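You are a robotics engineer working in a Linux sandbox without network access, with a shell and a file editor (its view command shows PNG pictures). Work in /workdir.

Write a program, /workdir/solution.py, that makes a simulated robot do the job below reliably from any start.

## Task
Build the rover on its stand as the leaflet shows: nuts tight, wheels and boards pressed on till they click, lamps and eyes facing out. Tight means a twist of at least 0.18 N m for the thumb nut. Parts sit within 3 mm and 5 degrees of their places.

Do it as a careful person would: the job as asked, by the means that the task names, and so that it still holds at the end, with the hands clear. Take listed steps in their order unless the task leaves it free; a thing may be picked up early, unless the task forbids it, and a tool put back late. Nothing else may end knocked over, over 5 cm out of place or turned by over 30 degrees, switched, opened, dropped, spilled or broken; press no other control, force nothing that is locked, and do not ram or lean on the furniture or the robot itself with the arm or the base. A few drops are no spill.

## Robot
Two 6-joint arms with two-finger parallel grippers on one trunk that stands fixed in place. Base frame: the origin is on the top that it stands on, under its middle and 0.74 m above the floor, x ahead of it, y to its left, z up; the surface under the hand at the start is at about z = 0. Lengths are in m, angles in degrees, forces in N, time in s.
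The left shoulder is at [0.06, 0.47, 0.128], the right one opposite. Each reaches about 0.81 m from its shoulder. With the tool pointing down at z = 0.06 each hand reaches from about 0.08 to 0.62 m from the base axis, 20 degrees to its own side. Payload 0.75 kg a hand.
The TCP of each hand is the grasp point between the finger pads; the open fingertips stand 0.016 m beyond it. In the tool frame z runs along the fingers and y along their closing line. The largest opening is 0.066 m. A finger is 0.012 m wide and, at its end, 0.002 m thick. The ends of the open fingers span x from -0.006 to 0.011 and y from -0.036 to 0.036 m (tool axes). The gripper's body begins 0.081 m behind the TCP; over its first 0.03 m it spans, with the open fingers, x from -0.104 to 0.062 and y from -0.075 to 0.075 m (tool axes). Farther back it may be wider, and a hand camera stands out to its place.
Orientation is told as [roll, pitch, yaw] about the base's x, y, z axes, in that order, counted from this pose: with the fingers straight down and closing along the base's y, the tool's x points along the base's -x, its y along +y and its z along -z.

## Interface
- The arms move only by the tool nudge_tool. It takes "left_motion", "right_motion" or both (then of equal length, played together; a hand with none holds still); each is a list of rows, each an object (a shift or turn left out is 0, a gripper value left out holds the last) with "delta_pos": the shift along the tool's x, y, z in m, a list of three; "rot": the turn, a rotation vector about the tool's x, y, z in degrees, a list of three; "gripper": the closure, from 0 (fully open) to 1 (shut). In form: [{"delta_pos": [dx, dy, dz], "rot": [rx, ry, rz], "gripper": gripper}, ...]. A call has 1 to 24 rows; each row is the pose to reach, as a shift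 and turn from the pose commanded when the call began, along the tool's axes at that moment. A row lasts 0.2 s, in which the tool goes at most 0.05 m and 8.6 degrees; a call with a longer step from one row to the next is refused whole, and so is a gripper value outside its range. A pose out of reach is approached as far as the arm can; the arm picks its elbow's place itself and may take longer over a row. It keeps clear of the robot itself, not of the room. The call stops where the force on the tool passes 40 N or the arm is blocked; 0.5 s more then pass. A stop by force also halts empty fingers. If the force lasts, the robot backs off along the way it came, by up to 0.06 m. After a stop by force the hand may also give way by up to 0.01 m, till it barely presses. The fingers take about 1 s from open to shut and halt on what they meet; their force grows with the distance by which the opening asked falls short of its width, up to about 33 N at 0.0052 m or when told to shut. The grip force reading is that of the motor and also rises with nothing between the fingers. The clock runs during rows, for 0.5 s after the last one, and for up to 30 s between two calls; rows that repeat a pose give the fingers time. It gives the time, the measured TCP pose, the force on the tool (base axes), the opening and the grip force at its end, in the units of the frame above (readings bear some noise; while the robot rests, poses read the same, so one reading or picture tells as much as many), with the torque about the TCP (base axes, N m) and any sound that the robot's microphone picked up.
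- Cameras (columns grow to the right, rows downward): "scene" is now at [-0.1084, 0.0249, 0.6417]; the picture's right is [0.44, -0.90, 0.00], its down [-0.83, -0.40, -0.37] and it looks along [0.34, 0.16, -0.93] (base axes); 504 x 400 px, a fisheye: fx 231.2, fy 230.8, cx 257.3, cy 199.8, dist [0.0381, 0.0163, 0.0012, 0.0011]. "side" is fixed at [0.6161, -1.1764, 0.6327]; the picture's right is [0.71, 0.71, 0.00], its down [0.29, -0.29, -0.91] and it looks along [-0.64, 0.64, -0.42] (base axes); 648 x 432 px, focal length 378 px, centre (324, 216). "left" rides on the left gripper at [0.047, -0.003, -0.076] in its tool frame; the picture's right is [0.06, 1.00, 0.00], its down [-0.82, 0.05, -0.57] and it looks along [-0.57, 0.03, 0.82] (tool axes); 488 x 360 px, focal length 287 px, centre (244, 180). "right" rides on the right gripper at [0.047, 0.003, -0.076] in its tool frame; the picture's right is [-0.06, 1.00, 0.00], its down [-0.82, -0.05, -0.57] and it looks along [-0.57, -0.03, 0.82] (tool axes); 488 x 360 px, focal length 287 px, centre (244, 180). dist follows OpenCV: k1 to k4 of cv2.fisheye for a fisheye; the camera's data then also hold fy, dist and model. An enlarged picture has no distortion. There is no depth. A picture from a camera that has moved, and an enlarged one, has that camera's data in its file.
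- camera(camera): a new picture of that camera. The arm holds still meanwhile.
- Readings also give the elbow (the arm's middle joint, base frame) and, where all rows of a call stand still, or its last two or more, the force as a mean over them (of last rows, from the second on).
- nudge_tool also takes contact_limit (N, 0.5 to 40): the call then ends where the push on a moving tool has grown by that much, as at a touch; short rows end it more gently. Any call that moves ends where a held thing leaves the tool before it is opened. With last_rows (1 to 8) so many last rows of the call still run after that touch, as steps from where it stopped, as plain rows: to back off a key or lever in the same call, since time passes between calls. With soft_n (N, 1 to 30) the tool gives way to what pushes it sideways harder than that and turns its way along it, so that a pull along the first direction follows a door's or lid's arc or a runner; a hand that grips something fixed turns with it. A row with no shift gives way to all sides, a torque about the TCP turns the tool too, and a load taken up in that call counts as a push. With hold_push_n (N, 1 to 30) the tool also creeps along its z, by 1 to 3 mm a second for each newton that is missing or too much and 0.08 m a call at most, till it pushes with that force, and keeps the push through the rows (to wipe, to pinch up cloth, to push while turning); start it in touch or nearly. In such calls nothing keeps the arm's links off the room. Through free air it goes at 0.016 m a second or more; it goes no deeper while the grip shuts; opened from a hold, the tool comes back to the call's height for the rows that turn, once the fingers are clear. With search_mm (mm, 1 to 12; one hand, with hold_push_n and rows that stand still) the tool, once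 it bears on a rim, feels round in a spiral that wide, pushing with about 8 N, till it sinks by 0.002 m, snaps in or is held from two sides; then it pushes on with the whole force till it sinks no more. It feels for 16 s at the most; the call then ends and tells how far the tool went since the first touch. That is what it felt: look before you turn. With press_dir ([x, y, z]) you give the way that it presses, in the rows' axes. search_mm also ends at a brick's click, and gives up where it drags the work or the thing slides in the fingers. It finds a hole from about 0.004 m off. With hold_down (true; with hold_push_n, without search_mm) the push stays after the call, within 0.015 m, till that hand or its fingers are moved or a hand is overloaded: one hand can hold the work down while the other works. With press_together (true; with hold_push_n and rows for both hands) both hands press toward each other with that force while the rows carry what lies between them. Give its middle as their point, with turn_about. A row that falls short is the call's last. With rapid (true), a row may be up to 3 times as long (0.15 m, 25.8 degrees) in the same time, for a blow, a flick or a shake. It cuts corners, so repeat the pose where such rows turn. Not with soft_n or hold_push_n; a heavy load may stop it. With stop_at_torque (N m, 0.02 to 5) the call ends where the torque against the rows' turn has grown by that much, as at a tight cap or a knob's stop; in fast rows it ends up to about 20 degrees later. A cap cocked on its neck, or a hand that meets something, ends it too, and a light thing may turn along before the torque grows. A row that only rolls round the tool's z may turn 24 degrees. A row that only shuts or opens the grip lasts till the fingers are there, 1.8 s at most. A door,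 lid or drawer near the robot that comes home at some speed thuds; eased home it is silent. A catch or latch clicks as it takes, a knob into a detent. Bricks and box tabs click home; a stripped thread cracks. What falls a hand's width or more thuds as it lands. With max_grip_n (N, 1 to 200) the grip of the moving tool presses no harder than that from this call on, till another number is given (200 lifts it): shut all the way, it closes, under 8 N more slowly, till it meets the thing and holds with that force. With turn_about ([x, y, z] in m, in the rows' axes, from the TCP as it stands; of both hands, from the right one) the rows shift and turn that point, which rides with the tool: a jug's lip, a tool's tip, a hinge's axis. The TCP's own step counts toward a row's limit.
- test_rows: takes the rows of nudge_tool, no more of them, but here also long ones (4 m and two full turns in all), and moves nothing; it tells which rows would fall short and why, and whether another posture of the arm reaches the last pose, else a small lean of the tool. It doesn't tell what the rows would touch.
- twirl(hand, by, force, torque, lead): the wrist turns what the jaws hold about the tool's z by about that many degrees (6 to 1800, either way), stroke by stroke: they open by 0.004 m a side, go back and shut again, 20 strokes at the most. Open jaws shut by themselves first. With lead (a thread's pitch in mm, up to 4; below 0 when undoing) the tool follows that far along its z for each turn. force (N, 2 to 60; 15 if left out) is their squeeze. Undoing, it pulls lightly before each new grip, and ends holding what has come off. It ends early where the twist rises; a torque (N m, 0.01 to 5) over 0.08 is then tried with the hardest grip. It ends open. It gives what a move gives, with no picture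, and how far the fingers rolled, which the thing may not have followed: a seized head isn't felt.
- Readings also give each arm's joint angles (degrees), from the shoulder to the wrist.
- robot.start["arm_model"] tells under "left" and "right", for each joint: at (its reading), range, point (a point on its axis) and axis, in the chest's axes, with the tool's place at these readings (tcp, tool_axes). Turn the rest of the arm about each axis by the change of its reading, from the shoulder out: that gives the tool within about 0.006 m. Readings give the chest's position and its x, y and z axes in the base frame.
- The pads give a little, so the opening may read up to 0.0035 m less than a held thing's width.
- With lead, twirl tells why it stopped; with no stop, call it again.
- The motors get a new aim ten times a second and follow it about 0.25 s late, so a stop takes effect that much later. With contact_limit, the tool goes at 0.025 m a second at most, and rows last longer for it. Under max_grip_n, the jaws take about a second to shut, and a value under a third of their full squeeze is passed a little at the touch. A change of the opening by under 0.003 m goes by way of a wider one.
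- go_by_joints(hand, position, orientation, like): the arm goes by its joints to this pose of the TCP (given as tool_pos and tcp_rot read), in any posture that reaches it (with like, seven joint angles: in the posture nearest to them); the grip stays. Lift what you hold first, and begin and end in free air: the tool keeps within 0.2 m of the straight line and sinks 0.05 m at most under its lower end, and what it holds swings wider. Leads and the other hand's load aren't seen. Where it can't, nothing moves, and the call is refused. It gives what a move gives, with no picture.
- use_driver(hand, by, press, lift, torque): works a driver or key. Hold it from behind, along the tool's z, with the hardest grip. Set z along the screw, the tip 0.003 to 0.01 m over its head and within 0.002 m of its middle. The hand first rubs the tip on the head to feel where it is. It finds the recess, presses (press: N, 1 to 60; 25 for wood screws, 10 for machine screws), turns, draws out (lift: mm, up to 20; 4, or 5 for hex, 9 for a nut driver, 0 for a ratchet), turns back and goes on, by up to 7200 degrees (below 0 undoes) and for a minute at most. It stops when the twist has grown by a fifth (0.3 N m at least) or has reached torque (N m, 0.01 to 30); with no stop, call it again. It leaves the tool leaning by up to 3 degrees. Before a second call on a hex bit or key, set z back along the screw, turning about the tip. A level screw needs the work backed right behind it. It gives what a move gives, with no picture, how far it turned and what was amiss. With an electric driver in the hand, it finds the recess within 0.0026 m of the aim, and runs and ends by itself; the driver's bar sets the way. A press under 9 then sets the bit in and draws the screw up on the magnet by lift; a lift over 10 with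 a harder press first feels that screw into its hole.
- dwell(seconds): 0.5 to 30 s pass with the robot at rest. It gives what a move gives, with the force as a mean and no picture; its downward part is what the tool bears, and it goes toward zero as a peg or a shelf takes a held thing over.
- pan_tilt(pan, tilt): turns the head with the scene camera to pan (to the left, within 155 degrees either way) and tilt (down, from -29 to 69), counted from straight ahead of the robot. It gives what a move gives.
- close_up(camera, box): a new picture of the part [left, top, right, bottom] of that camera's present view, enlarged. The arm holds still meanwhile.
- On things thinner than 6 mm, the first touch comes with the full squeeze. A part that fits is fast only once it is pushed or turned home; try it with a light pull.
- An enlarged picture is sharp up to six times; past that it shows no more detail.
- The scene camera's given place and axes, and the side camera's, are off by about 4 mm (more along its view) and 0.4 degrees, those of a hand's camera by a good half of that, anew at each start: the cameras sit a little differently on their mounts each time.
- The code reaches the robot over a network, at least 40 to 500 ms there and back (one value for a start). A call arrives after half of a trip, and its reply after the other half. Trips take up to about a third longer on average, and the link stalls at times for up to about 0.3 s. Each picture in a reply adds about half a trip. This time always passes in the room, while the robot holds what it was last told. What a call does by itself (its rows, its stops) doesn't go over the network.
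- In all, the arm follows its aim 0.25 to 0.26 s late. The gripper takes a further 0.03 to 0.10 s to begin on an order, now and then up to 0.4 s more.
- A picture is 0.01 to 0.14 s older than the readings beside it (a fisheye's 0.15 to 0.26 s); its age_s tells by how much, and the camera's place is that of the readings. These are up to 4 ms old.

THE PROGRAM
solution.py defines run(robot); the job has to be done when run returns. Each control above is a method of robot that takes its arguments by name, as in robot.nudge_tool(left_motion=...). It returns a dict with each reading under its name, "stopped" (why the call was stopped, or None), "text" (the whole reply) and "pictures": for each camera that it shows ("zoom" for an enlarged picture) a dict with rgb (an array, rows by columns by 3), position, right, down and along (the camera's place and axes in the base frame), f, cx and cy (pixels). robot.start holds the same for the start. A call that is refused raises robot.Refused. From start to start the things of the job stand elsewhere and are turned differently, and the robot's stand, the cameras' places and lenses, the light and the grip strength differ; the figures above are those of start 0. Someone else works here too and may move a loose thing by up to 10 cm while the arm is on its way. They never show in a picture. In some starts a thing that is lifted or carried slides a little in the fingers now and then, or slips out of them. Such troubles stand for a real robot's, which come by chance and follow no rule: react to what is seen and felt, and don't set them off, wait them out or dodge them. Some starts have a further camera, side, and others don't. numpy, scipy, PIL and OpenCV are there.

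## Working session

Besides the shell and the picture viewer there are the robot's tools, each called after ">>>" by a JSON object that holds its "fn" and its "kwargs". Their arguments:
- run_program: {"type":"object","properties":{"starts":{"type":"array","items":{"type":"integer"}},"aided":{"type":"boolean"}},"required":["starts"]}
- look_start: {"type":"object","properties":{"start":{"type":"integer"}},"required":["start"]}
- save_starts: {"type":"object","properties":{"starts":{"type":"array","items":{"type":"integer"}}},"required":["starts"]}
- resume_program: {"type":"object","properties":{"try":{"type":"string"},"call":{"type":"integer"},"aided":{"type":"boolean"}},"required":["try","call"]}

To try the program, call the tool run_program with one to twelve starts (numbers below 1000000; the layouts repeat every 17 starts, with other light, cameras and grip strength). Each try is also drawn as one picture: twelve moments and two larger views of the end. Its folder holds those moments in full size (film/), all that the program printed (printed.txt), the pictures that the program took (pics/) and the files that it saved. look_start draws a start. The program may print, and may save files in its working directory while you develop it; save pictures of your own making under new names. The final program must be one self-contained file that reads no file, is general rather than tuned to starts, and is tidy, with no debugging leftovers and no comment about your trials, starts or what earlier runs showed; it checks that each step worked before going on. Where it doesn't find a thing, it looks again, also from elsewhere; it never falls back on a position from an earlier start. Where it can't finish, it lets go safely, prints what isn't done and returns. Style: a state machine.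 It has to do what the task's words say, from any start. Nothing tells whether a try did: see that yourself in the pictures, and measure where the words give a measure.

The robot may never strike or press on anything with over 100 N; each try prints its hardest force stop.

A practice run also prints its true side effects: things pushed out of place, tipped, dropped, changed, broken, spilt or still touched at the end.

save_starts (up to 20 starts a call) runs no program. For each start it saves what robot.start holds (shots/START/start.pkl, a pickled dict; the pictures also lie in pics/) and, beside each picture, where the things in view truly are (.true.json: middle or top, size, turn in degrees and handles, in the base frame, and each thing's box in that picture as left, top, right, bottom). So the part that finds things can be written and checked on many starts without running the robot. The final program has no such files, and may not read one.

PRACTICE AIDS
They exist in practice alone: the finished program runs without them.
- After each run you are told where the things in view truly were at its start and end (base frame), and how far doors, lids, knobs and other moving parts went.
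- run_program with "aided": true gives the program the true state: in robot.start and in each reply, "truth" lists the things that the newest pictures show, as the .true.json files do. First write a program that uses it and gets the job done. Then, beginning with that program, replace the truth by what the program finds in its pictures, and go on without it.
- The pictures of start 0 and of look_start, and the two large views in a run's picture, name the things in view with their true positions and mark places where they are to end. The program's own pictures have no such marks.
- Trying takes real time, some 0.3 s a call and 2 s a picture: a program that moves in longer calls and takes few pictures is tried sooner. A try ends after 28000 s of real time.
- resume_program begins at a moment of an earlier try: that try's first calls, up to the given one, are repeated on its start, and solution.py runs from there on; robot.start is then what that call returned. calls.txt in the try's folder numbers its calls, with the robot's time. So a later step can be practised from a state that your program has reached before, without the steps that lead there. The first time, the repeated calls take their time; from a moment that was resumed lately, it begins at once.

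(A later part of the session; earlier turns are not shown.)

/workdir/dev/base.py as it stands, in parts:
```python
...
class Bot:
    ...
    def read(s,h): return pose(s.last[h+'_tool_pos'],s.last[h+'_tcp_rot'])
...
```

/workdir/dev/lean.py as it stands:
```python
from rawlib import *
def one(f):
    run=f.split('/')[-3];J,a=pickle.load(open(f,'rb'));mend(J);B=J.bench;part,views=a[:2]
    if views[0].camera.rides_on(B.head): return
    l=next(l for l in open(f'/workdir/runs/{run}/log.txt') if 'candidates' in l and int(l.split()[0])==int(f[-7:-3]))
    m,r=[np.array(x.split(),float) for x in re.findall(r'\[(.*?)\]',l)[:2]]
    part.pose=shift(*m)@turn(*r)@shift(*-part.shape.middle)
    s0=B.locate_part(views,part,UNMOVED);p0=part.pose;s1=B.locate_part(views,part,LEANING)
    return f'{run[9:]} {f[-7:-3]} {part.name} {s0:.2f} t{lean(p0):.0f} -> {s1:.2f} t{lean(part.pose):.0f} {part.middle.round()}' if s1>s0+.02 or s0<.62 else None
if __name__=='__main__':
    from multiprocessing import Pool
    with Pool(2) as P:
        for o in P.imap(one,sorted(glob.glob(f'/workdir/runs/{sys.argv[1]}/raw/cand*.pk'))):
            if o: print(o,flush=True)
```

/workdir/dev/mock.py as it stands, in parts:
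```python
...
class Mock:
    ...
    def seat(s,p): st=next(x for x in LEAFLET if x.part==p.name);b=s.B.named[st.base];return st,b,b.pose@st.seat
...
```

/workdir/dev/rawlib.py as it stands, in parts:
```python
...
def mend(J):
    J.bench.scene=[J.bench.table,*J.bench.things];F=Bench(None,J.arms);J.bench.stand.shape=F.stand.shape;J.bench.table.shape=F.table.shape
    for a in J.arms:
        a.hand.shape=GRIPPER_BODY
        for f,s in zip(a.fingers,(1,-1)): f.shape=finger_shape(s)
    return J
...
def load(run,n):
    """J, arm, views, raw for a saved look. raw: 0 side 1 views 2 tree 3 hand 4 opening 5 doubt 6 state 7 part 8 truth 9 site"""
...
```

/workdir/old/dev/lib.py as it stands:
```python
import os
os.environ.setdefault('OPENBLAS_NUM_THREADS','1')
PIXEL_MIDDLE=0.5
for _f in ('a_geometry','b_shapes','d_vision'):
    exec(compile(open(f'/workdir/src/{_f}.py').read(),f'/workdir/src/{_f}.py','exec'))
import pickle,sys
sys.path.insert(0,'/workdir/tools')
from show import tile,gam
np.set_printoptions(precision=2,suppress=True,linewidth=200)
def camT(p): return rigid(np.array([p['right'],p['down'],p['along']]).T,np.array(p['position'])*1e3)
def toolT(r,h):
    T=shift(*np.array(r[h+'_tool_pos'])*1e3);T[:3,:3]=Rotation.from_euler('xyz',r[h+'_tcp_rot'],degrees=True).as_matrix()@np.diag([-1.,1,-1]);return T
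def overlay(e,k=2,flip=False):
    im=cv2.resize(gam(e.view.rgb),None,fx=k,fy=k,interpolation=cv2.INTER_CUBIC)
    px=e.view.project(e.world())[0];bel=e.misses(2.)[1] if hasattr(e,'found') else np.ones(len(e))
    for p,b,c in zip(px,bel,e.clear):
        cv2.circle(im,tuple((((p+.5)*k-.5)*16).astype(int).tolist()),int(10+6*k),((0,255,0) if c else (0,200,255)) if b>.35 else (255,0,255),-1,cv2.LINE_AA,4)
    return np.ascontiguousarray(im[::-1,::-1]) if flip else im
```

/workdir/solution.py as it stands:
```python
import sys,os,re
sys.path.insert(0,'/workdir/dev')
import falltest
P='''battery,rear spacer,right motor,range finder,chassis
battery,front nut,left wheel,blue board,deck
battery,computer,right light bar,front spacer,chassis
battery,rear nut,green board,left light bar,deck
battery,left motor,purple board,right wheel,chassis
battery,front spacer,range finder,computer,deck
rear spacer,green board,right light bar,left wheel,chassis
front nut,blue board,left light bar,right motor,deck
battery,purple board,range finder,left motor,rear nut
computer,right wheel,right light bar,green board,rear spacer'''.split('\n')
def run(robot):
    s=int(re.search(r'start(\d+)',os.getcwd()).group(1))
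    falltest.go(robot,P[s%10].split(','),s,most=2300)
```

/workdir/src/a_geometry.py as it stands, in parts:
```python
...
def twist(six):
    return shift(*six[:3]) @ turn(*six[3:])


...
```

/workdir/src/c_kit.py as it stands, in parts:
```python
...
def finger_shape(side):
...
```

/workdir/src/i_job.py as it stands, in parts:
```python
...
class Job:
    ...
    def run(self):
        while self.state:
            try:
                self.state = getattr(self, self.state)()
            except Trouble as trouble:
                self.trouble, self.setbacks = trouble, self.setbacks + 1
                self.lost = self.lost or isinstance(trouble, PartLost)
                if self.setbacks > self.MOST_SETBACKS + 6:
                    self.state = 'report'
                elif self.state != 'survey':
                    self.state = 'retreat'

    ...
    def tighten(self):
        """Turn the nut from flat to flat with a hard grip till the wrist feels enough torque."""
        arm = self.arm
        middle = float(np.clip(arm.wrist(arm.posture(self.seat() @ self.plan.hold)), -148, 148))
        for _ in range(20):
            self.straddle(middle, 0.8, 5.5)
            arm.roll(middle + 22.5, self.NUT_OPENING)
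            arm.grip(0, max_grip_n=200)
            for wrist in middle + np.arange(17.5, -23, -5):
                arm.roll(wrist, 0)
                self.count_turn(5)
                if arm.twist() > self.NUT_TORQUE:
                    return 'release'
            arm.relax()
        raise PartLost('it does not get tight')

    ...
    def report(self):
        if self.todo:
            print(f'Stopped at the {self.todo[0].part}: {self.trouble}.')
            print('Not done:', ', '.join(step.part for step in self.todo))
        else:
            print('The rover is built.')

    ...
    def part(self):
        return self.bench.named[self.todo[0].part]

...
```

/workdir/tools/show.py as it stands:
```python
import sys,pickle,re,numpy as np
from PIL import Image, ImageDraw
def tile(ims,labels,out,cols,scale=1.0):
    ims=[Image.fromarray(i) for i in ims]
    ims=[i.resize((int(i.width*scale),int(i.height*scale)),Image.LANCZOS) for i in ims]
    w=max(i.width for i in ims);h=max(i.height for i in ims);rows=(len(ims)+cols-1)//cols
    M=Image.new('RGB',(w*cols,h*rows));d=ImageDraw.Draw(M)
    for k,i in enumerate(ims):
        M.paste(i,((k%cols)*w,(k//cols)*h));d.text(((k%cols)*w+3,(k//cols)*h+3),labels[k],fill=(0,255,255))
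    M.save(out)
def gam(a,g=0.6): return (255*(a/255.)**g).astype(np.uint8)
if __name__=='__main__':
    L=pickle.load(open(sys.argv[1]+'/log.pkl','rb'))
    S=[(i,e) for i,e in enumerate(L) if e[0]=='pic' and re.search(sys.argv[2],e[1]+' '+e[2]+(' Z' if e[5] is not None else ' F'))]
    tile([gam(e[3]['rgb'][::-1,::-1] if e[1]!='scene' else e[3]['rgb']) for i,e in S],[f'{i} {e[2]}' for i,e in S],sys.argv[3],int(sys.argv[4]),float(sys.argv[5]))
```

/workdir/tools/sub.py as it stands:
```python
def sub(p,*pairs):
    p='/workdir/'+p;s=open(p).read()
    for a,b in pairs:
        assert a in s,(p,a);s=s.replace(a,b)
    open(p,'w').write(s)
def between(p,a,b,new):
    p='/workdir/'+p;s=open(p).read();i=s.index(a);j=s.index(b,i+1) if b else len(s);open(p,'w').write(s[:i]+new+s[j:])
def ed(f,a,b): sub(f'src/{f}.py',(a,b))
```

```bash
cd /workdir/dev; cat >> rawlib.py <<'EOF'
def loadcand(f):
    J,a=pickle.load(open(f,'rb'));mend(J)
    for v in a[1]:
        for b,s in zip(v.fingers,(1,-1)): b.shape=finger_shape(s)
    return J,a
EOF
sed -i "s/J,a=pickle.load(open(f,'rb'));mend(J)/J,a=loadcand(f)/" lean.py cand.py; time timeout 550 python3 lean.py '032_*'; time timeout 300 python3 cand.py '032_start41' 'battery00(48|56)|battery0100'
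```

```text
40 0056 battery 0.61 t90 -> 0.61 t90 [ 74. 328.  20.]
41 0056 battery 0.29 t0 -> 0.29 t0 [ 14. 181.  53.]
41 0064 battery 0.36 t0 -> 0.36 t0 [ 42. 172.  52.]
41 0072 battery 0.32 t90 -> 0.32 t90 [ 16. 160.  55.]
41 0100 battery 0.29 t0 -> 0.29 t0 [ 46. 178.  33.]
41 0108 battery 0.27 t3 -> 0.27 t3 [ 38. 169.  34.]
41 0116 battery 0.34 t1 -> 0.34 t1 [ 31. 181.  33.]
41 0124 battery 0.31 t180 -> 0.31 t180 [ 73. 149.  19.]
41 0139 battery 0.30 t0 -> 0.30 t0 [ 14. 180.  53.]
41 0147 battery 0.35 t0 -> 0.35 t0 [ 42. 172.  52.]
41 0155 battery 0.47 t179 -> 0.47 t179 [ 39. 189.  18.]
41 0163 battery 0.27 t90 -> 0.27 t71 [ 70. 150.  20.]
41 0180 battery 0.36 t0 -> 0.36 t53 [ 42. 186.  36.]
41 0188 battery 0.29 t2 -> 0.29 t2 [ 41. 206.  20.]
41 0196 battery 0.34 t1 -> 0.34 t1 [ 31. 181.  33.]
41 0204 battery 0.28 t90 -> 0.28 t90 [ 65. 147.  21.]
41 0219 battery 0.29 t0 -> 0.29 t0 [ 15. 181.  53.]
41 0227 battery 0.36 t0 -> 0.36 t0 [ 42. 172.  52.]
41 0235 battery 0.37 t0 -> 0.37 t0 [ 53. 165.  19.]
41 0243 battery 0.27 t89 -> 0.27 t89 [ 91. 162.  42.]
41 0260 battery 0.35 t0 -> 0.35 t0 [ 40. 188.  33.]
41 0268 battery 0.38 t179 -> 0.38 t179 [ 40. 173.  53.]
41 0276 battery 0.35 t1 -> 0.36 t1 [ 31. 181.  33.]
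41 0284 battery 0.20 t1 -> 0.21 t1 [ 65. 149.  31.]
43 0241 rear nut 0.57 t0 -> 0.57 t0 [ 54. 189.  11.]
44 0486 chassis 0.55 t6 -> 0.56 t4 [186. 212.  46.]
46 0190 green board 0.59 t180 -> 0.59 t180 [ 161. -177.   12.]
47 0056 front nut 0.52 t0 -> 0.63 t30 [ 78. 164.  13.]
47 0064 front nut 0.56 t0 -> 0.62 t30 [ 78. 164.  14.]
47 0072 front nut 0.53 t0 -> 0.63 t31 [ 78. 164.  13.]
48 0491 rear nut 0.50 t90 -> 0.50 t90 [ 78. 150.  23.]
48 0499 rear nut 0.35 t90 -> 0.34 t90 [ 94. 128.  17.]
41 0048 battery H 14s 0.71 [ 39 189 19] [ 0 0 -145]; 0.48 [ 30 178 53] [ -1 1 -143];
41 0056 battery   20s 0.49 [ 39 190 18] [ 0 0 35]; 0.27 [ 64 194 21] [72 64 65];
41 0100 battery   16s 0.50 [ 39 190 19] [ 0 0 35]; 0.32 [ 55 195 33] [ 0 0 85];
real	0m38.752s
user	1m8.450s
sys	0m3.906s

real	0m32.522s
user	0m54.555s
sys	0m1.794s
```

```bash
cd /workdir/tools; cat > /tmp/e.py <<'EOF'
from sub import *
ed('i_job','''            except Trouble as trouble:
                self.trouble, self.setbacks = trouble, self.setbacks + 1
''','''            except Trouble as trouble:
                print(f'Setback ({self.state}, {self.todo[0].part if self.todo else "rover"}): {trouble}')
                self.trouble, self.setbacks = trouble, self.setbacks + 1
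''')
ed('i_job','''                if arm.twist() > self.NUT_TORQUE:
                    return 'release'
''','''                if arm.twist() > self.NUT_TORQUE:
                    print(f'The {self.part.name} is tight at {arm.twist():.2f} N m.')
                    return 'release'
''')
ed('i_job','''            print(f'Stopped at the {self.todo[0].part}: {self.trouble}.')
''','')
EOF
PYTHONPATH=. python3 /tmp/e.py; cd ..; cat tools/build.sh; sh tools/build.sh; head -30 solution.py; wc solution.py; cd dev; time timeout 500 python3 mock.py 3 '' 2>&1 | tail -5
```

```text
# concatenates src/*.py into the self-contained solution.py
cat /workdir/src/*.py > /workdir/solution.py && python3 -c "import ast;ast.parse(open('/workdir/solution.py').read())" && wc -l /workdir/solution.py
2176 /workdir/solution.py
import copy
import re
from contextlib import suppress
from dataclasses import dataclass, replace
from itertools import chain, product
from operator import itemgetter

import cv2
import numpy as np
from scipy.spatial import ConvexHull
from scipy.spatial.transform import Rotation


# ---------------------------------------------------------------- geometry
# Lengths are in mm and angles in degrees; a pose is a 4 x 4 matrix.

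def shift(x=0.0, y=0.0, z=0.0):
    pose = np.eye(4)
    pose[:3, 3] = x, y, z
    return pose


def turn(x=0.0, y=0.0, z=0.0):
    """The pose that turns by a rotation vector."""
    pose = np.eye(4)
    pose[:3, :3] = cv2.Rodrigues(np.radians([x, y, z]).astype(float))[0]
    return pose


def pivot(point, rotation):
  2176  12545 107599 solution.py
Setback (inspect, battery): it lies the wrong way up
Setback (inspect, battery): it lies the wrong way up
Setback (inspect, battery): it lies the wrong way up
Not done: battery, deck, rear nut, front nut, computer, green board, purple board, blue board, left light bar, right light bar, range finder
real 217 left 11
real	3m41.578s
user	3m38.111s
sys	0m3.322s
```

```bash
cd /workdir; grep -n "import\|harness.go" dev/mock.py | head; sed -i '0,/^from lib import \*/s//from lib import *\nBench.label=lambda *a:0/' dev/mock.py; python3 - <<'EOF'
p='/workdir/src/a_geometry.py';s=open(p).read()
open(p,'w').write('''"""Builds the rover on its stand, in the order of the leaflet.

The kit's shapes are fitted to the edges in the cameras' pictures: the head finds the trays and
the stand, and each hand's camera tells where that hand truly is and how a part sits in it.
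`Job`, at the end of the file, is the state machine that takes each part to its seat.
"""

'''+s)
EOF
sh tools/build.sh; python3 -m pyflakes solution.py 2>&1 | head; grep -n "chain(" solution.py | head -3; cd dev; time timeout 500 python3 mock.py 3 '' 2>&1 | tail -5
```

```text
2:import harness,shutil
3:from lib import *
13:        import dry
84:        import lib;lib.LEAFLET=LEAFLET[:LEAFLET.index(J.todo[-1])+1]
85:    harness.go(M,prep=prep)
2183 /workdir/solution.py
python3.13: No module named pyflakes
The rear nut is tight at 0.38 N m.
The front nut is tight at 0.38 N m.
The rover is built.
real 136 left 0
real	2m21.577s
user	2m17.740s
sys	0m3.330s
```

```bash
cd /workdir; sed -i 's/from itertools import chain, product/from itertools import product/' src/a_geometry.py; grep -nE "(^|[^._a-zA-Z])chain[^a-zA-Z]" src/*.py | head; sh tools/build.sh; python3 -c "import solution"; cp solution.py old/solution_033.py
```

```text
2183 /workdir/solution.py
```

>>> {"fn": "run_program", "kwargs": {"starts": [100,101,102,103,104,105,106,107,108,109,110,111]}}

```text
start 100: the program ran to its end; ended at 1554 s after 1286 calls; force stops 0; side effects: none; picture: runs/033_start100/film.png
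truly, at the start (base frame, m): build stand middle [0.175, -0.045, 0.02], turned -86.0 degrees; rover chassis middle [0.176, 0.29, 0.04], turned -82.0 degrees; battery pack middle [0.032, 0.287, 0.019], turned -82.0 degrees; rover deck middle [0.189, 0.187, 0.019], turned -82.0 degrees; range finder middle [0.07, -0.308, 0.018], turned -92.0 degrees; drive motor middle [0.23, -0.26, 0.015], turned -2.0 degrees; deck spacer middle [0.019, 0.206, 0.021], turned -82.0 degrees; light bar middle [0.025, -0.207, 0.013], turned 178.0 degrees; drive motor middle [0.231, -0.198, 0.015], turned -2.0 degrees; deck spacer middle [0.026, 0.155, 0.021], turned -82.0 degrees; light bar middle [0.022, -0.297, 0.013], turned 178.0 degrees; drive wheel middle [0.137, -0.327, 0.034], turned -2.0 degrees; drive wheel middle [0.227, -0.33, 0.034], turned -2.0 degrees; thumb nut middle [0.067, 0.213, 0.011], turned -82.0 degrees; thumb nut middle [0.074, 0.161, 0.011], turned -82.0 degrees; computer module middle [0.144, -0.186, 0.012], turned -92.0 degrees
truly, at the end (base frame, m): build stand middle [0.175, -0.045, 0.02], turned -86.0 degrees; rover chassis middle [0.178, -0.045, 0.049], turned -86.0 degrees; battery pack middle [0.175, -0.045, 0.049], turned -86.0 degrees; rover deck middle [0.168, -0.046, 0.073], turned -87.0 degrees; range finder middle [0.096, -0.05, 0.085], turned -87.0 degrees; drive motor middle [0.181, -0.009, 0.045], turned 4.0 degrees; light bar middle [0.173, -0.021, 0.08], turned 93.0 degrees; drive motor middle [0.186, -0.081, 0.045], turned 4.0 degrees; light bar middle [0.176, -0.07, 0.08], turned -87.0 degrees; drive wheel middle [0.159, 0.007, 0.045], turned 4.0 degrees; drive wheel middle [0.166, -0.099, 0.045], turned 4.0 degrees; thumb nut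 middle [0.121, -0.049, 0.079], turned -137.0 degrees; thumb nut middle [0.229, -0.042, 0.079], turned -117.0 degrees; computer module middle [0.175, -0.045, 0.08], turned -87.0 degrees; driver shield middle [0.175, -0.045, 0.091], turned -87.0 degrees; tilt module middle [0.157, -0.046, 0.099], turned -87.0 degrees
The rear nut is tight at 0.30 N m.
The front nut is tight at 0.32 N m.
The rover is built.

start 101: the program ran to its end; ended at 1288 s after 1248 calls; force stops 0; side effects: none; picture: runs/033_start101/film.png
truly, at the start (base frame, m): build stand middle [0.144, -0.021, 0.02], turned -101.0 degrees; rover chassis middle [0.177, 0.288, 0.04], turned -80.0 degrees; battery pack middle [0.033, 0.28, 0.019], turned -80.0 degrees; rover deck middle [0.193, 0.186, 0.019], turned -80.0 degrees; range finder middle [0.061, -0.316, 0.018], turned -97.0 degrees; drive motor middle [0.225, -0.284, 0.015], turned -7.0 degrees; deck spacer middle [0.023, 0.199, 0.021], turned -80.0 degrees; light bar middle [0.026, -0.211, 0.013], turned 173.0 degrees; drive motor middle [0.232, -0.222, 0.015], turned -7.0 degrees; deck spacer middle [0.032, 0.148, 0.021], turned -80.0 degrees; light bar middle [0.015, -0.301, 0.013], turned 173.0 degrees; drive wheel middle [0.126, -0.341, 0.034], turned -7.0 degrees; drive wheel middle [0.215, -0.353, 0.034], turned -7.0 degrees; thumb nut middle [0.07, 0.207, 0.011], turned -80.0 degrees; thumb nut middle [0.079, 0.156, 0.011], turned -80.0 degrees; computer module middle [0.146, -0.202, 0.012], turned -97.0 degrees
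truly, at the end (base frame, m): build stand middle [0.144, -0.021, 0.02], turned -102.0 degrees; rover chassis middle [0.147, -0.022, 0.049], turned -101.0 degrees; battery pack middle [0.144, -0.022, 0.049], turned 79.0 degrees; rover deck middle [0.137, -0.02, 0.073], turned -102.0 degrees; range finder middle [0.065, -0.005, 0.085], turned -102.0 degrees; drive motor middle [0.16, 0.013, 0.045], turned -11.0 degrees; deck spacer middle [0.091, -0.011, 0.051], turned -101.0 degrees; light bar middle [0.149, 0.002, 0.08], turned 78.0 degrees; drive motor middle [0.146, -0.058, 0.045], turned -11.0 degrees; deck spacer middle [0.197, -0.032, 0.051], turned -101.0 degrees; light bar middle [0.139, -0.045, 0.08], turned -101.0 degrees; drive wheel middle [0.143, 0.033, 0.045], turned -11.0 degrees; drive wheel middle [0.122, -0.071, 0.045], turned -11.0 degrees; thumb nut middle [0.091, -0.011, 0.079], turned -128.0 degrees; thumb nut middle [0.197, -0.032, 0.079], turned -128.0 degrees; computer module middle [0.143, -0.021, 0.08], turned -102.0 degrees
Setback (approach, battery): it is not where it was
The rear nut is tight at 0.30 N m.
The front nut is tight at 0.30 N m.
The rover is built.

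start 102: the program ran to its end; ended at 1671 s after 1331 calls; force stops 0; side effects: none; picture: runs/033_start102/film.png
truly, at the start (base frame, m): build stand middle [0.198, -0.036, 0.02], turned -124.0 degrees; rover chassis middle [0.183, 0.283, 0.04], turned -98.0 degrees; battery pack middle [0.044, 0.32, 0.019], turned -98.0 degrees; rover deck middle [0.167, 0.181, 0.019], turned -98.0 degrees; range finder middle [0.074, -0.323, 0.018], turned -92.0 degrees; drive motor middle [0.234, -0.275, 0.015], turned -2.0 degrees; deck spacer middle [0.009, 0.246, 0.021], turned -98.0 degrees; light bar middle [0.03, -0.221, 0.013], turned 178.0 degrees; drive motor middle [0.236, -0.213, 0.015], turned -2.0 degrees; deck spacer middle [0.002, 0.195, 0.021], turned -98.0 degrees; light bar middle [0.027, -0.311, 0.013], turned 178.0 degrees; drive wheel middle [0.141, -0.341, 0.034], turned -2.0 degrees; drive wheel middle [0.231, -0.345, 0.034], turned -2.0 degrees; thumb nut middle [0.057, 0.239, 0.011], turned -98.0 degrees; thumb nut middle [0.049, 0.188, 0.011], turned -98.0 degrees; computer module middle [0.148, -0.201, 0.012], turned -92.0 degrees
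truly, at the end (base frame, m): build stand middle [0.198, -0.036, 0.02], turned -125.0 degrees; rover chassis middle [0.2, -0.038, 0.049], turned -125.0 degrees; battery pack middle [0.198, -0.037, 0.049], turned 55.0 degrees; rover deck middle [0.193, -0.033, 0.073], turned -125.0 degrees; range finder middle [0.134, 0.009, 0.085], turned -125.0 degrees; drive motor middle [0.226, -0.011, 0.045], turned -35.0 degrees; light bar middle [0.213, -0.017, 0.08], turned 55.0 degrees; drive motor middle [0.185, -0.071, 0.045], turned -35.0 degrees; light bar middle [0.184, -0.056, 0.08], turned -125.0 degrees; drive wheel middle [0.218, 0.014, 0.045], turned -35.0 degrees; drive wheel middle [0.158, -0.073, 0.045], turned -35.0 degrees; thumb nut middle [0.154, -0.005, 0.079], turned -151.0 degrees; thumb nut middle [0.242, -0.067, 0.079], turned 24.0 degrees; computer module middle [0.198, -0.037, 0.08], turned -125.0 degrees; driver shield middle [0.198, -0.037, 0.091], turned -125.0 degrees; tilt module middle [0.184, -0.026, 0.099], turned -125.0 degrees
The rear nut is tight at 0.30 N m.
The front nut is tight at 0.34 N m.
The rover is built.

start 103: the program ran to its end; ended at 1292 s after 1239 calls; force stops 0; side effects: none; picture: runs/033_start103/film.png
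truly, at the start (base frame, m): build stand middle [0.176, -0.01, 0.02], turned -86.0 degrees; rover chassis middle [0.185, 0.279, 0.04], turned -99.0 degrees; battery pack middle [0.047, 0.317, 0.019], turned -99.0 degrees; rover deck middle [0.168, 0.177, 0.019], turned -99.0 degrees; range finder middle [0.077, -0.324, 0.018], turned -81.0 degrees; drive motor middle [0.226, -0.247, 0.015], turned 9.0 degrees; deck spacer middle [0.011, 0.244, 0.021], turned -99.0 degrees; light bar middle [0.015, -0.232, 0.013], turned -171.0 degrees; drive motor middle [0.216, -0.186, 0.015], turned 9.0 degrees; deck spacer middle [0.003, 0.192, 0.021], turned -99.0 degrees; light bar middle [0.029, -0.321, 0.013], turned -171.0 degrees; drive wheel middle [0.147, -0.33, 0.034], turned 9.0 degrees; drive wheel middle [0.236, -0.316, 0.034], turned 9.0 degrees; thumb nut middle [0.059, 0.236, 0.011], turned -99.0 degrees; thumb nut middle [0.051, 0.185, 0.011], turned -99.0 degrees; computer module middle [0.128, -0.19, 0.012], turned -81.0 degrees
truly, at the end (base frame, m): build stand middle [0.176, -0.01, 0.02], turned -86.0 degrees; rover chassis middle [0.18, -0.009, 0.049], turned -86.0 degrees; battery pack middle [0.176, -0.01, 0.049], turned -86.0 degrees; rover deck middle [0.17, -0.01, 0.073], turned -87.0 degrees; range finder middle [0.098, -0.014, 0.085], turned -86.0 degrees; drive motor middle [0.183, 0.027, 0.045], turned 4.0 degrees; light bar middle [0.176, 0.015, 0.08], turned 94.0 degrees; drive motor middle [0.188, -0.045, 0.045], turned 4.0 degrees; light bar middle [0.178, -0.033, 0.08], turned -87.0 degrees; drive wheel middle [0.161, 0.042, 0.045], turned 4.0 degrees; drive wheel middle [0.168, -0.063, 0.045], turned 4.0 degrees; thumb nut middle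 [0.123, -0.013, 0.079], turned -117.0 degrees; thumb nut middle [0.23, -0.006, 0.079], turned -173.0 degrees; computer module middle [0.177, -0.009, 0.08], turned -86.0 degrees; driver shield middle [0.177, -0.009, 0.091], turned -87.0 degrees; tilt module middle [0.159, -0.01, 0.099], turned -87.0 degrees
The rear nut is tight at 0.30 N m.
The front nut is tight at 0.34 N m.
The rover is built.

start 104: the program ran to its end; ended at 1336 s after 1159 calls; force stops 0; side effects: none; picture: runs/033_start104/film.png
truly, at the start (base frame, m): build stand middle [0.192, 0.02, 0.02], turned -79.0 degrees; rover chassis middle [0.194, 0.277, 0.04], turned -86.0 degrees; battery pack middle [0.05, 0.285, 0.019], turned -86.0 degrees; rover deck middle [0.199, 0.174, 0.019], turned -86.0 degrees; range finder middle [0.075, -0.316, 0.018], turned -93.0 degrees; drive motor middle [0.235, -0.271, 0.015], turned -3.0 degrees; deck spacer middle [0.031, 0.205, 0.021], turned -86.0 degrees; light bar middle [0.032, -0.214, 0.013], turned 177.0 degrees; drive motor middle [0.238, -0.209, 0.015], turned -3.0 degrees; deck spacer middle [0.034, 0.153, 0.021], turned -86.0 degrees; light bar middle [0.028, -0.304, 0.013], turned 177.0 degrees; drive wheel middle [0.142, -0.336, 0.034], turned -3.0 degrees; drive wheel middle [0.232, -0.34, 0.034], turned -3.0 degrees; thumb nut middle [0.079, 0.209, 0.011], turned -86.0 degrees; thumb nut middle [0.082, 0.157, 0.011], turned -86.0 degrees; computer module middle [0.151, -0.195, 0.012], turned -93.0 degrees
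truly, at the end (base frame, m): build stand middle [0.192, 0.021, 0.02], turned -80.0 degrees; rover chassis middle [0.195, 0.022, 0.049], turned -80.0 degrees; battery pack middle [0.192, 0.022, 0.049], turned -80.0 degrees; rover deck middle [0.186, 0.02, 0.073], turned -80.0 degrees; range finder middle [0.114, 0.008, 0.085], turned -80.0 degrees; drive motor middle [0.194, 0.059, 0.045], turned 10.0 degrees; deck spacer middle [0.139, 0.011, 0.051], turned -79.0 degrees; light bar middle [0.188, 0.045, 0.08], turned 100.0 degrees; drive motor middle [0.208, -0.013, 0.045], turned 10.0 degrees; deck spacer middle [0.245, 0.031, 0.051], turned -79.0 degrees; light bar middle [0.197, -0.003, 0.08], turned -80.0 degrees; drive wheel middle [0.171, 0.071, 0.045], turned 10.0 degrees; drive wheel middle [0.19, -0.033, 0.045], turned 10.0 degrees; thumb nut middle [0.139, 0.011, 0.079], turned -115.0 degrees; thumb nut middle [0.245, 0.031, 0.079], turned -114.0 degrees; computer module middle [0.193, 0.021, 0.08], turned -80.0 degrees
Setback (approach, right motor): it is not where it was
The rear nut is tight at 0.32 N m.
The front nut is tight at 0.36 N m.
The rover is built.

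start 105: the program ran to its end; ended at 1394 s after 1307 calls; force stops 0; side effects: none; picture: runs/033_start105/film.png
truly, at the start (base frame, m): build stand middle [0.153, -0.048, 0.02], turned -97.0 degrees; rover chassis middle [0.193, 0.282, 0.04], turned -91.0 degrees; battery pack middle [0.051, 0.301, 0.019], turned -91.0 degrees; rover deck middle [0.19, 0.179, 0.019], turned -91.0 degrees; range finder middle [0.061, -0.33, 0.018], turned -93.0 degrees; drive motor middle [0.223, -0.286, 0.015], turned -3.0 degrees; deck spacer middle [0.025, 0.224, 0.021], turned -91.0 degrees; light bar middle [0.02, -0.227, 0.013], turned 177.0 degrees; drive motor middle [0.226, -0.225, 0.015], turned -3.0 degrees; deck spacer middle [0.024, 0.172, 0.021], turned -91.0 degrees; light bar middle [0.014, -0.317, 0.013], turned 177.0 degrees; drive wheel middle [0.128, -0.35, 0.034], turned -3.0 degrees; drive wheel middle [0.218, -0.356, 0.034], turned -3.0 degrees; thumb nut middle [0.073, 0.223, 0.011], turned -91.0 degrees; thumb nut middle [0.072, 0.171, 0.011], turned -91.0 degrees; computer module middle [0.139, -0.21, 0.012], turned -93.0 degrees
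truly, at the end (base frame, m): build stand middle [0.153, -0.047, 0.02], turned -97.0 degrees; rover chassis middle [0.156, -0.048, 0.049], turned -97.0 degrees; battery pack middle [0.153, -0.048, 0.049], turned 83.0 degrees; rover deck middle [0.146, -0.047, 0.073], turned -97.0 degrees; range finder middle [0.073, -0.038, 0.085], turned -97.0 degrees; drive motor middle [0.166, -0.013, 0.045], turned -7.0 degrees; deck spacer middle [0.099, -0.041, 0.051], turned -97.0 degrees; light bar middle [0.156, -0.023, 0.08], turned 83.0 degrees; drive motor middle [0.158, -0.085, 0.045], turned -6.0 degrees; deck spacer middle [0.206, -0.054, 0.051], turned -97.0 degrees; light bar middle [0.149, -0.071, 0.08], turned -97.0 degrees; drive wheel middle [0.147, 0.006, 0.045], turned -7.0 degrees; drive wheel middle [0.135, -0.099, 0.045], turned -6.0 degrees; thumb nut middle [0.099, -0.041, 0.079], turned -146.0 degrees; thumb nut middle [0.207, -0.054, 0.079], turned -127.0 degrees; computer module middle [0.152, -0.048, 0.08], turned -97.0 degrees
Setback (approach, left motor): it is not where it was
The rear nut is tight at 0.31 N m.
The front nut is tight at 0.33 N m.
The rover is built.

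start 106: the program ran to its end; ended at 1366 s after 1197 calls; force stops 0; side effects: none; picture: runs/033_start106/film.png
truly, at the start (base frame, m): build stand middle [0.157, -0.038, 0.02], turned -59.0 degrees; rover chassis middle [0.168, 0.292, 0.04], turned -85.0 degrees; battery pack middle [0.024, 0.296, 0.019], turned -85.0 degrees; rover deck middle [0.176, 0.19, 0.019], turned -85.0 degrees; range finder middle [0.068, -0.327, 0.018], turned -84.0 degrees; drive motor middle [0.221, -0.26, 0.015], turned 6.0 degrees; deck spacer middle [0.007, 0.216, 0.021], turned -85.0 degrees; light bar middle [0.012, -0.232, 0.013], turned -174.0 degrees; drive motor middle [0.215, -0.198, 0.015], turned 6.0 degrees; deck spacer middle [0.012, 0.164, 0.021], turned -85.0 degrees; light bar middle [0.02, -0.322, 0.013], turned -174.0 degrees; drive wheel middle [0.138, -0.337, 0.034], turned 6.0 degrees; drive wheel middle [0.227, -0.329, 0.034], turned 6.0 degrees; thumb nut middle [0.055, 0.221, 0.011], turned -85.0 degrees; thumb nut middle [0.059, 0.169, 0.011], turned -85.0 degrees; computer module middle [0.127, -0.197, 0.012], turned -84.0 degrees
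truly, at the end (base frame, m): build stand middle [0.157, -0.038, 0.02], turned -59.0 degrees; rover chassis middle [0.16, -0.036, 0.049], turned -60.0 degrees; battery pack middle [0.158, -0.038, 0.049], turned -60.0 degrees; rover deck middle [0.151, -0.041, 0.073], turned -60.0 degrees; range finder middle [0.087, -0.077, 0.085], turned -60.0 degrees; drive motor middle [0.147, -0.001, 0.045], turned 30.0 degrees; deck spacer middle [0.11, -0.064, 0.051], turned -105.0 degrees; light bar middle [0.144, -0.016, 0.08], turned 120.0 degrees; drive motor middle [0.183, -0.064, 0.045], turned 31.0 degrees; deck spacer middle [0.203, -0.01, 0.051], turned -104.0 degrees; light bar middle [0.169, -0.059, 0.08], turned -60.0 degrees; drive wheel middle [0.12, 0.003, 0.045], turned 30.0 degrees; drive wheel middle [0.173, -0.089, 0.045], turned 31.0 degrees; thumb nut middle [0.11, -0.065, 0.079], turned -90.0 degrees; thumb nut middle [0.204, -0.01, 0.079], turned -90.0 degrees; computer module middle [0.156, -0.037, 0.08], turned -60.0 degrees
The rear nut is tight at 0.30 N m.
The front nut is tight at 0.30 N m.
Setback (approach, computer): it is not where it was
The rover is built.

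start 107: the program ran to its end; ended at 1378 s after 1136 calls; force stops 0; side effects: none; picture: runs/033_start107/film.png
truly, at the start (base frame, m): build stand middle [0.199, 0.023, 0.02], turned -101.0 degrees; rover chassis middle [0.167, 0.283, 0.04], turned -91.0 degrees; battery pack middle [0.025, 0.304, 0.019], turned -91.0 degrees; rover deck middle [0.164, 0.18, 0.019], turned -91.0 degrees; range finder middle [0.078, -0.324, 0.018], turned -89.0 degrees; drive motor middle [0.235, -0.268, 0.015], turned 1.0 degrees; deck spacer middle [-0.001, 0.226, 0.021], turned -91.0 degrees; light bar middle [0.028, -0.225, 0.013], turned -179.0 degrees; drive motor middle [0.234, -0.206, 0.015], turned 1.0 degrees; deck spacer middle [-0.002, 0.174, 0.021], turned -91.0 degrees; light bar middle [0.03, -0.315, 0.013], turned -179.0 degrees; drive wheel middle [0.146, -0.339, 0.034], turned 1.0 degrees; drive wheel middle [0.236, -0.338, 0.034], turned 1.0 degrees; thumb nut middle [0.047, 0.225, 0.011], turned -91.0 degrees; thumb nut middle [0.046, 0.173, 0.011], turned -91.0 degrees; computer module middle [0.146, -0.198, 0.012], turned -89.0 degrees
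truly, at the end (base frame, m): build stand middle [0.198, 0.023, 0.02], turned -100.0 degrees; rover chassis middle [0.202, 0.022, 0.049], turned -101.0 degrees; battery pack middle [0.199, 0.022, 0.049], turned -101.0 degrees; rover deck middle [0.192, 0.024, 0.073], turned -101.0 degrees; range finder middle [0.12, 0.038, 0.085], turned -101.0 degrees; drive motor middle [0.215, 0.056, 0.045], turned -11.0 degrees; deck spacer middle [0.146, 0.032, 0.051], turned -101.0 degrees; light bar middle [0.203, 0.047, 0.08], turned 79.0 degrees; drive motor middle [0.201, -0.015, 0.045], turned -10.0 degrees; deck spacer middle [0.252, 0.012, 0.051], turned -76.0 degrees; light bar middle [0.193, -0.001, 0.08], turned -101.0 degrees; drive wheel middle [0.197, 0.076, 0.045], turned -11.0 degrees; drive wheel middle [0.177, -0.028, 0.045], turned -10.0 degrees; thumb nut middle [0.146, 0.032, 0.079], turned -133.0 degrees; thumb nut middle [0.252, 0.012, 0.079], turned -133.0 degrees; computer module middle [0.198, 0.023, 0.08], turned -101.0 degrees
Setback (approach, left motor): it is not where it was
The rear nut is tight at 0.32 N m.
The front nut is tight at 0.32 N m.
The rover is built.

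start 108: the program ran to its end; ended at 1670 s after 1215 calls; force stops 0; side effects: none; picture: runs/033_start108/film.png
truly, at the start (base frame, m): build stand middle [0.159, 0.02, 0.02], turned -71.0 degrees; rover chassis middle [0.193, 0.276, 0.04], turned -88.0 degrees; battery pack middle [0.049, 0.287, 0.019], turned -88.0 degrees; rover deck middle [0.195, 0.173, 0.019], turned -88.0 degrees; range finder middle [0.057, -0.309, 0.018], turned -99.0 degrees; drive motor middle [0.222, -0.283, 0.015], turned -9.0 degrees; deck spacer middle [0.028, 0.209, 0.021], turned -88.0 degrees; light bar middle [0.026, -0.202, 0.013], turned 171.0 degrees; drive motor middle [0.232, -0.222, 0.015], turned -9.0 degrees; deck spacer middle [0.03, 0.157, 0.021], turned -88.0 degrees; light bar middle [0.011, -0.291, 0.013], turned 171.0 degrees; drive wheel middle [0.121, -0.336, 0.034], turned -9.0 degrees; drive wheel middle [0.209, -0.352, 0.034], turned -9.0 degrees; thumb nut middle [0.076, 0.21, 0.011], turned -88.0 degrees; thumb nut middle [0.078, 0.159, 0.011], turned -88.0 degrees; computer module middle [0.146, -0.198, 0.012], turned -99.0 degrees
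truly, at the end (base frame, m): build stand middle [0.159, 0.02, 0.02], turned -71.0 degrees; rover chassis middle [0.161, 0.021, 0.049], turned -72.0 degrees; battery pack middle [0.159, 0.02, 0.049], turned -72.0 degrees; rover deck middle [0.152, 0.019, 0.073], turned -72.0 degrees; range finder middle [0.083, -0.003, 0.085], turned -72.0 degrees; drive motor middle [0.156, 0.058, 0.045], turned 18.0 degrees; light bar middle [0.151, 0.043, 0.08], turned 108.0 degrees; drive motor middle [0.178, -0.012, 0.045], turned 18.0 degrees; deck spacer middle [0.209, 0.037, 0.051], turned -72.0 degrees; light bar middle [0.166, -0.003, 0.08], turned -72.0 degrees; drive wheel middle [0.131, 0.067, 0.045], turned 18.0 degrees; drive wheel middle [0.164, -0.034, 0.045], turned 18.0 degrees; thumb nut middle [0.107, 0.004, 0.079], turned -101.0 degrees; thumb nut middle [0.21, 0.037, 0.079], turned -103.0 degrees; computer module middle [0.158, 0.021, 0.08], turned -72.0 degrees; driver shield middle [0.158, 0.021, 0.091], turned -72.0 degrees
The rear nut is tight at 0.30 N m.
The front nut is tight at 0.30 N m.
Setback (inspect, range finder): it sits askew
The rover is built.

start 109: the program ran to its end; ended at 1458 s after 1232 calls; force stops 0; side effects: none; picture: runs/033_start109/film.png
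truly, at the start (base frame, m): build stand middle [0.188, -0.049, 0.02], turned -98.0 degrees; rover chassis middle [0.173, 0.282, 0.04], turned -92.0 degrees; battery pack middle [0.031, 0.304, 0.019], turned -92.0 degrees; rover deck middle [0.168, 0.179, 0.019], turned -92.0 degrees; range finder middle [0.087, -0.326, 0.018], turned -89.0 degrees; drive motor middle [0.244, -0.27, 0.015], turned 1.0 degrees; deck spacer middle [0.004, 0.227, 0.021], turned -92.0 degrees; light bar middle [0.037, -0.228, 0.013], turned -179.0 degrees; drive motor middle [0.243, -0.208, 0.015], turned 1.0 degrees; deck spacer middle [0.002, 0.175, 0.021], turned -92.0 degrees; light bar middle [0.039, -0.318, 0.013], turned -179.0 degrees; drive wheel middle [0.155, -0.341, 0.034], turned 1.0 degrees; drive wheel middle [0.245, -0.34, 0.034], turned 1.0 degrees; thumb nut middle [0.052, 0.225, 0.011], turned -92.0 degrees; thumb nut middle [0.05, 0.173, 0.011], turned -92.0 degrees; computer module middle [0.155, -0.201, 0.012], turned -89.0 degrees
truly, at the end (base frame, m): build stand middle [0.188, -0.049, 0.02], turned -99.0 degrees; rover chassis middle [0.191, -0.05, 0.049], turned -99.0 degrees; battery pack middle [0.188, -0.05, 0.049], turned 81.0 degrees; rover deck middle [0.181, -0.049, 0.073], turned -99.0 degrees; range finder middle [0.109, -0.037, 0.085], turned -99.0 degrees; drive motor middle [0.202, -0.015, 0.045], turned -8.0 degrees; deck spacer middle [0.135, -0.042, 0.051], turned -99.0 degrees; light bar middle [0.191, -0.025, 0.08], turned 81.0 degrees; drive motor middle [0.192, -0.087, 0.045], turned -8.0 degrees; deck spacer middle [0.241, -0.058, 0.051], turned -99.0 degrees; light bar middle [0.184, -0.074, 0.08], turned -99.0 degrees; drive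 wheel middle [0.184, 0.004, 0.045], turned -8.0 degrees; drive wheel middle [0.169, -0.101, 0.045], turned -8.0 degrees; thumb nut middle [0.134, -0.042, 0.079], turned -166.0 degrees; thumb nut middle [0.241, -0.058, 0.079], turned -130.0 degrees; computer module middle [0.187, -0.05, 0.08], turned -99.0 degrees
Setback (bring, chassis): stopped in row 2 (left hand): the held thing left the tool; the commanded pose is now the measured one
The rear nut is tight at 0.32 N m.
The front nut is tight at 0.31 N m.
The rover is built.

start 110: the program ran to its end; ended at 1895 s after 1224 calls; force stops 0; side effects: none; picture: runs/033_start110/film.png
truly, at the start (base frame, m): build stand middle [0.196, 0.0, 0.02], turned -75.0 degrees; rover chassis middle [0.195, 0.277, 0.04], turned -95.0 degrees; battery pack middle [0.054, 0.307, 0.019], turned -95.0 degrees; rover deck middle [0.184, 0.174, 0.019], turned -95.0 degrees; range finder middle [0.079, -0.333, 0.018], turned -93.0 degrees; drive motor middle [0.24, -0.288, 0.015], turned -3.0 degrees; deck spacer middle [0.023, 0.232, 0.021], turned -95.0 degrees; light bar middle [0.036, -0.23, 0.013], turned 177.0 degrees; drive motor middle [0.243, -0.226, 0.015], turned -3.0 degrees; deck spacer middle [0.018, 0.18, 0.021], turned -95.0 degrees; light bar middle [0.032, -0.32, 0.013], turned 177.0 degrees; drive wheel middle [0.146, -0.353, 0.034], turned -3.0 degrees; drive wheel middle [0.236, -0.358, 0.034], turned -3.0 degrees; thumb nut middle [0.071, 0.227, 0.011], turned -95.0 degrees; thumb nut middle [0.066, 0.175, 0.011], turned -95.0 degrees; computer module middle [0.155, -0.212, 0.012], turned -93.0 degrees
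truly, at the end (base frame, m): build stand middle [0.196, 0.0, 0.02], turned -75.0 degrees; rover chassis middle [0.199, 0.001, 0.049], turned -75.0 degrees; battery pack middle [0.197, 0.0, 0.049], turned -75.0 degrees; rover deck middle [0.189, -0.002, 0.073], turned -76.0 degrees; range finder middle [0.118, -0.02, 0.085], turned -75.0 degrees; drive motor middle [0.196, 0.037, 0.045], turned 15.0 degrees; light bar middle [0.19, 0.024, 0.08], turned 104.0 degrees; drive motor middle [0.214, -0.033, 0.045], turned 15.0 degrees; light bar middle [0.202, -0.023, 0.08], turned -75.0 degrees; drive wheel middle [0.171, 0.048, 0.045], turned 15.0 degrees; drive wheel middle [0.198, -0.054, 0.045], turned 15.0 degrees; thumb nut middle [0.144, -0.014, 0.079], turned -106.0 degrees; thumb nut middle [0.248, 0.014, 0.079], turned -106.0 degrees; computer module middle [0.195, 0.0, 0.08], turned -76.0 degrees; driver shield middle [0.195, 0.0, 0.091], turned -76.0 degrees; tilt module middle [0.178, -0.005, 0.099], turned -76.0 degrees
The rear nut is tight at 0.30 N m.
The front nut is tight at 0.31 N m.
The rover is built.

start 111: the program ran to its end; ended at 1682 s after 1251 calls; force stops 0; side effects: none; picture: runs/033_start111/film.png
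truly, at the start (base frame, m): build stand middle [0.198, 0.017, 0.02], turned -102.0 degrees; rover chassis middle [0.179, 0.304, 0.04], turned -86.0 degrees; battery pack middle [0.036, 0.312, 0.019], turned -86.0 degrees; rover deck middle [0.184, 0.201, 0.019], turned -86.0 degrees; range finder middle [0.064, -0.326, 0.018], turned -94.0 degrees; drive motor middle [0.225, -0.284, 0.015], turned -4.0 degrees; deck spacer middle [0.017, 0.232, 0.021], turned -86.0 degrees; light bar middle [0.023, -0.223, 0.013], turned 176.0 degrees; drive motor middle [0.229, -0.222, 0.015], turned -4.0 degrees; deck spacer middle [0.02, 0.18, 0.021], turned -86.0 degrees; light bar middle [0.017, -0.312, 0.013], turned 176.0 degrees; drive wheel middle [0.13, -0.347, 0.034], turned -4.0 degrees; drive wheel middle [0.22, -0.353, 0.034], turned -4.0 degrees; thumb nut middle [0.064, 0.235, 0.011], turned -86.0 degrees; thumb nut middle [0.068, 0.183, 0.011], turned -86.0 degrees; computer module middle [0.142, -0.207, 0.012], turned -94.0 degrees
truly, at the end (base frame, m): build stand middle [0.198, 0.017, 0.02], turned -102.0 degrees; rover chassis middle [0.2, 0.015, 0.049], turned -102.0 degrees; battery pack middle [0.197, 0.016, 0.049], turned 78.0 degrees; rover deck middle [0.191, 0.018, 0.073], turned -103.0 degrees; range finder middle [0.12, 0.034, 0.085], turned -103.0 degrees; drive motor middle [0.214, 0.05, 0.045], turned -12.0 degrees; light bar middle [0.203, 0.04, 0.08], turned 77.0 degrees; drive motor middle [0.199, -0.022, 0.045], turned -12.0 degrees; light bar middle [0.192, -0.008, 0.08], turned -103.0 degrees; drive wheel middle [0.197, 0.07, 0.045], turned -12.0 degrees; drive wheel middle [0.175, -0.034, 0.045], turned -12.0 degrees; thumb nut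 middle [0.145, 0.028, 0.079], turned -134.0 degrees; thumb nut middle [0.25, 0.005, 0.079], turned -133.0 degrees; computer module middle [0.197, 0.016, 0.08], turned -103.0 degrees; driver shield middle [0.197, 0.016, 0.091], turned -103.0 degrees; tilt module middle [0.18, 0.02, 0.099], turned -103.0 degrees
Setback (approach, left motor): it is not where it was
The rear nut is tight at 0.31 N m.
The front nut is tight at 0.32 N m.
The rover is built.
```

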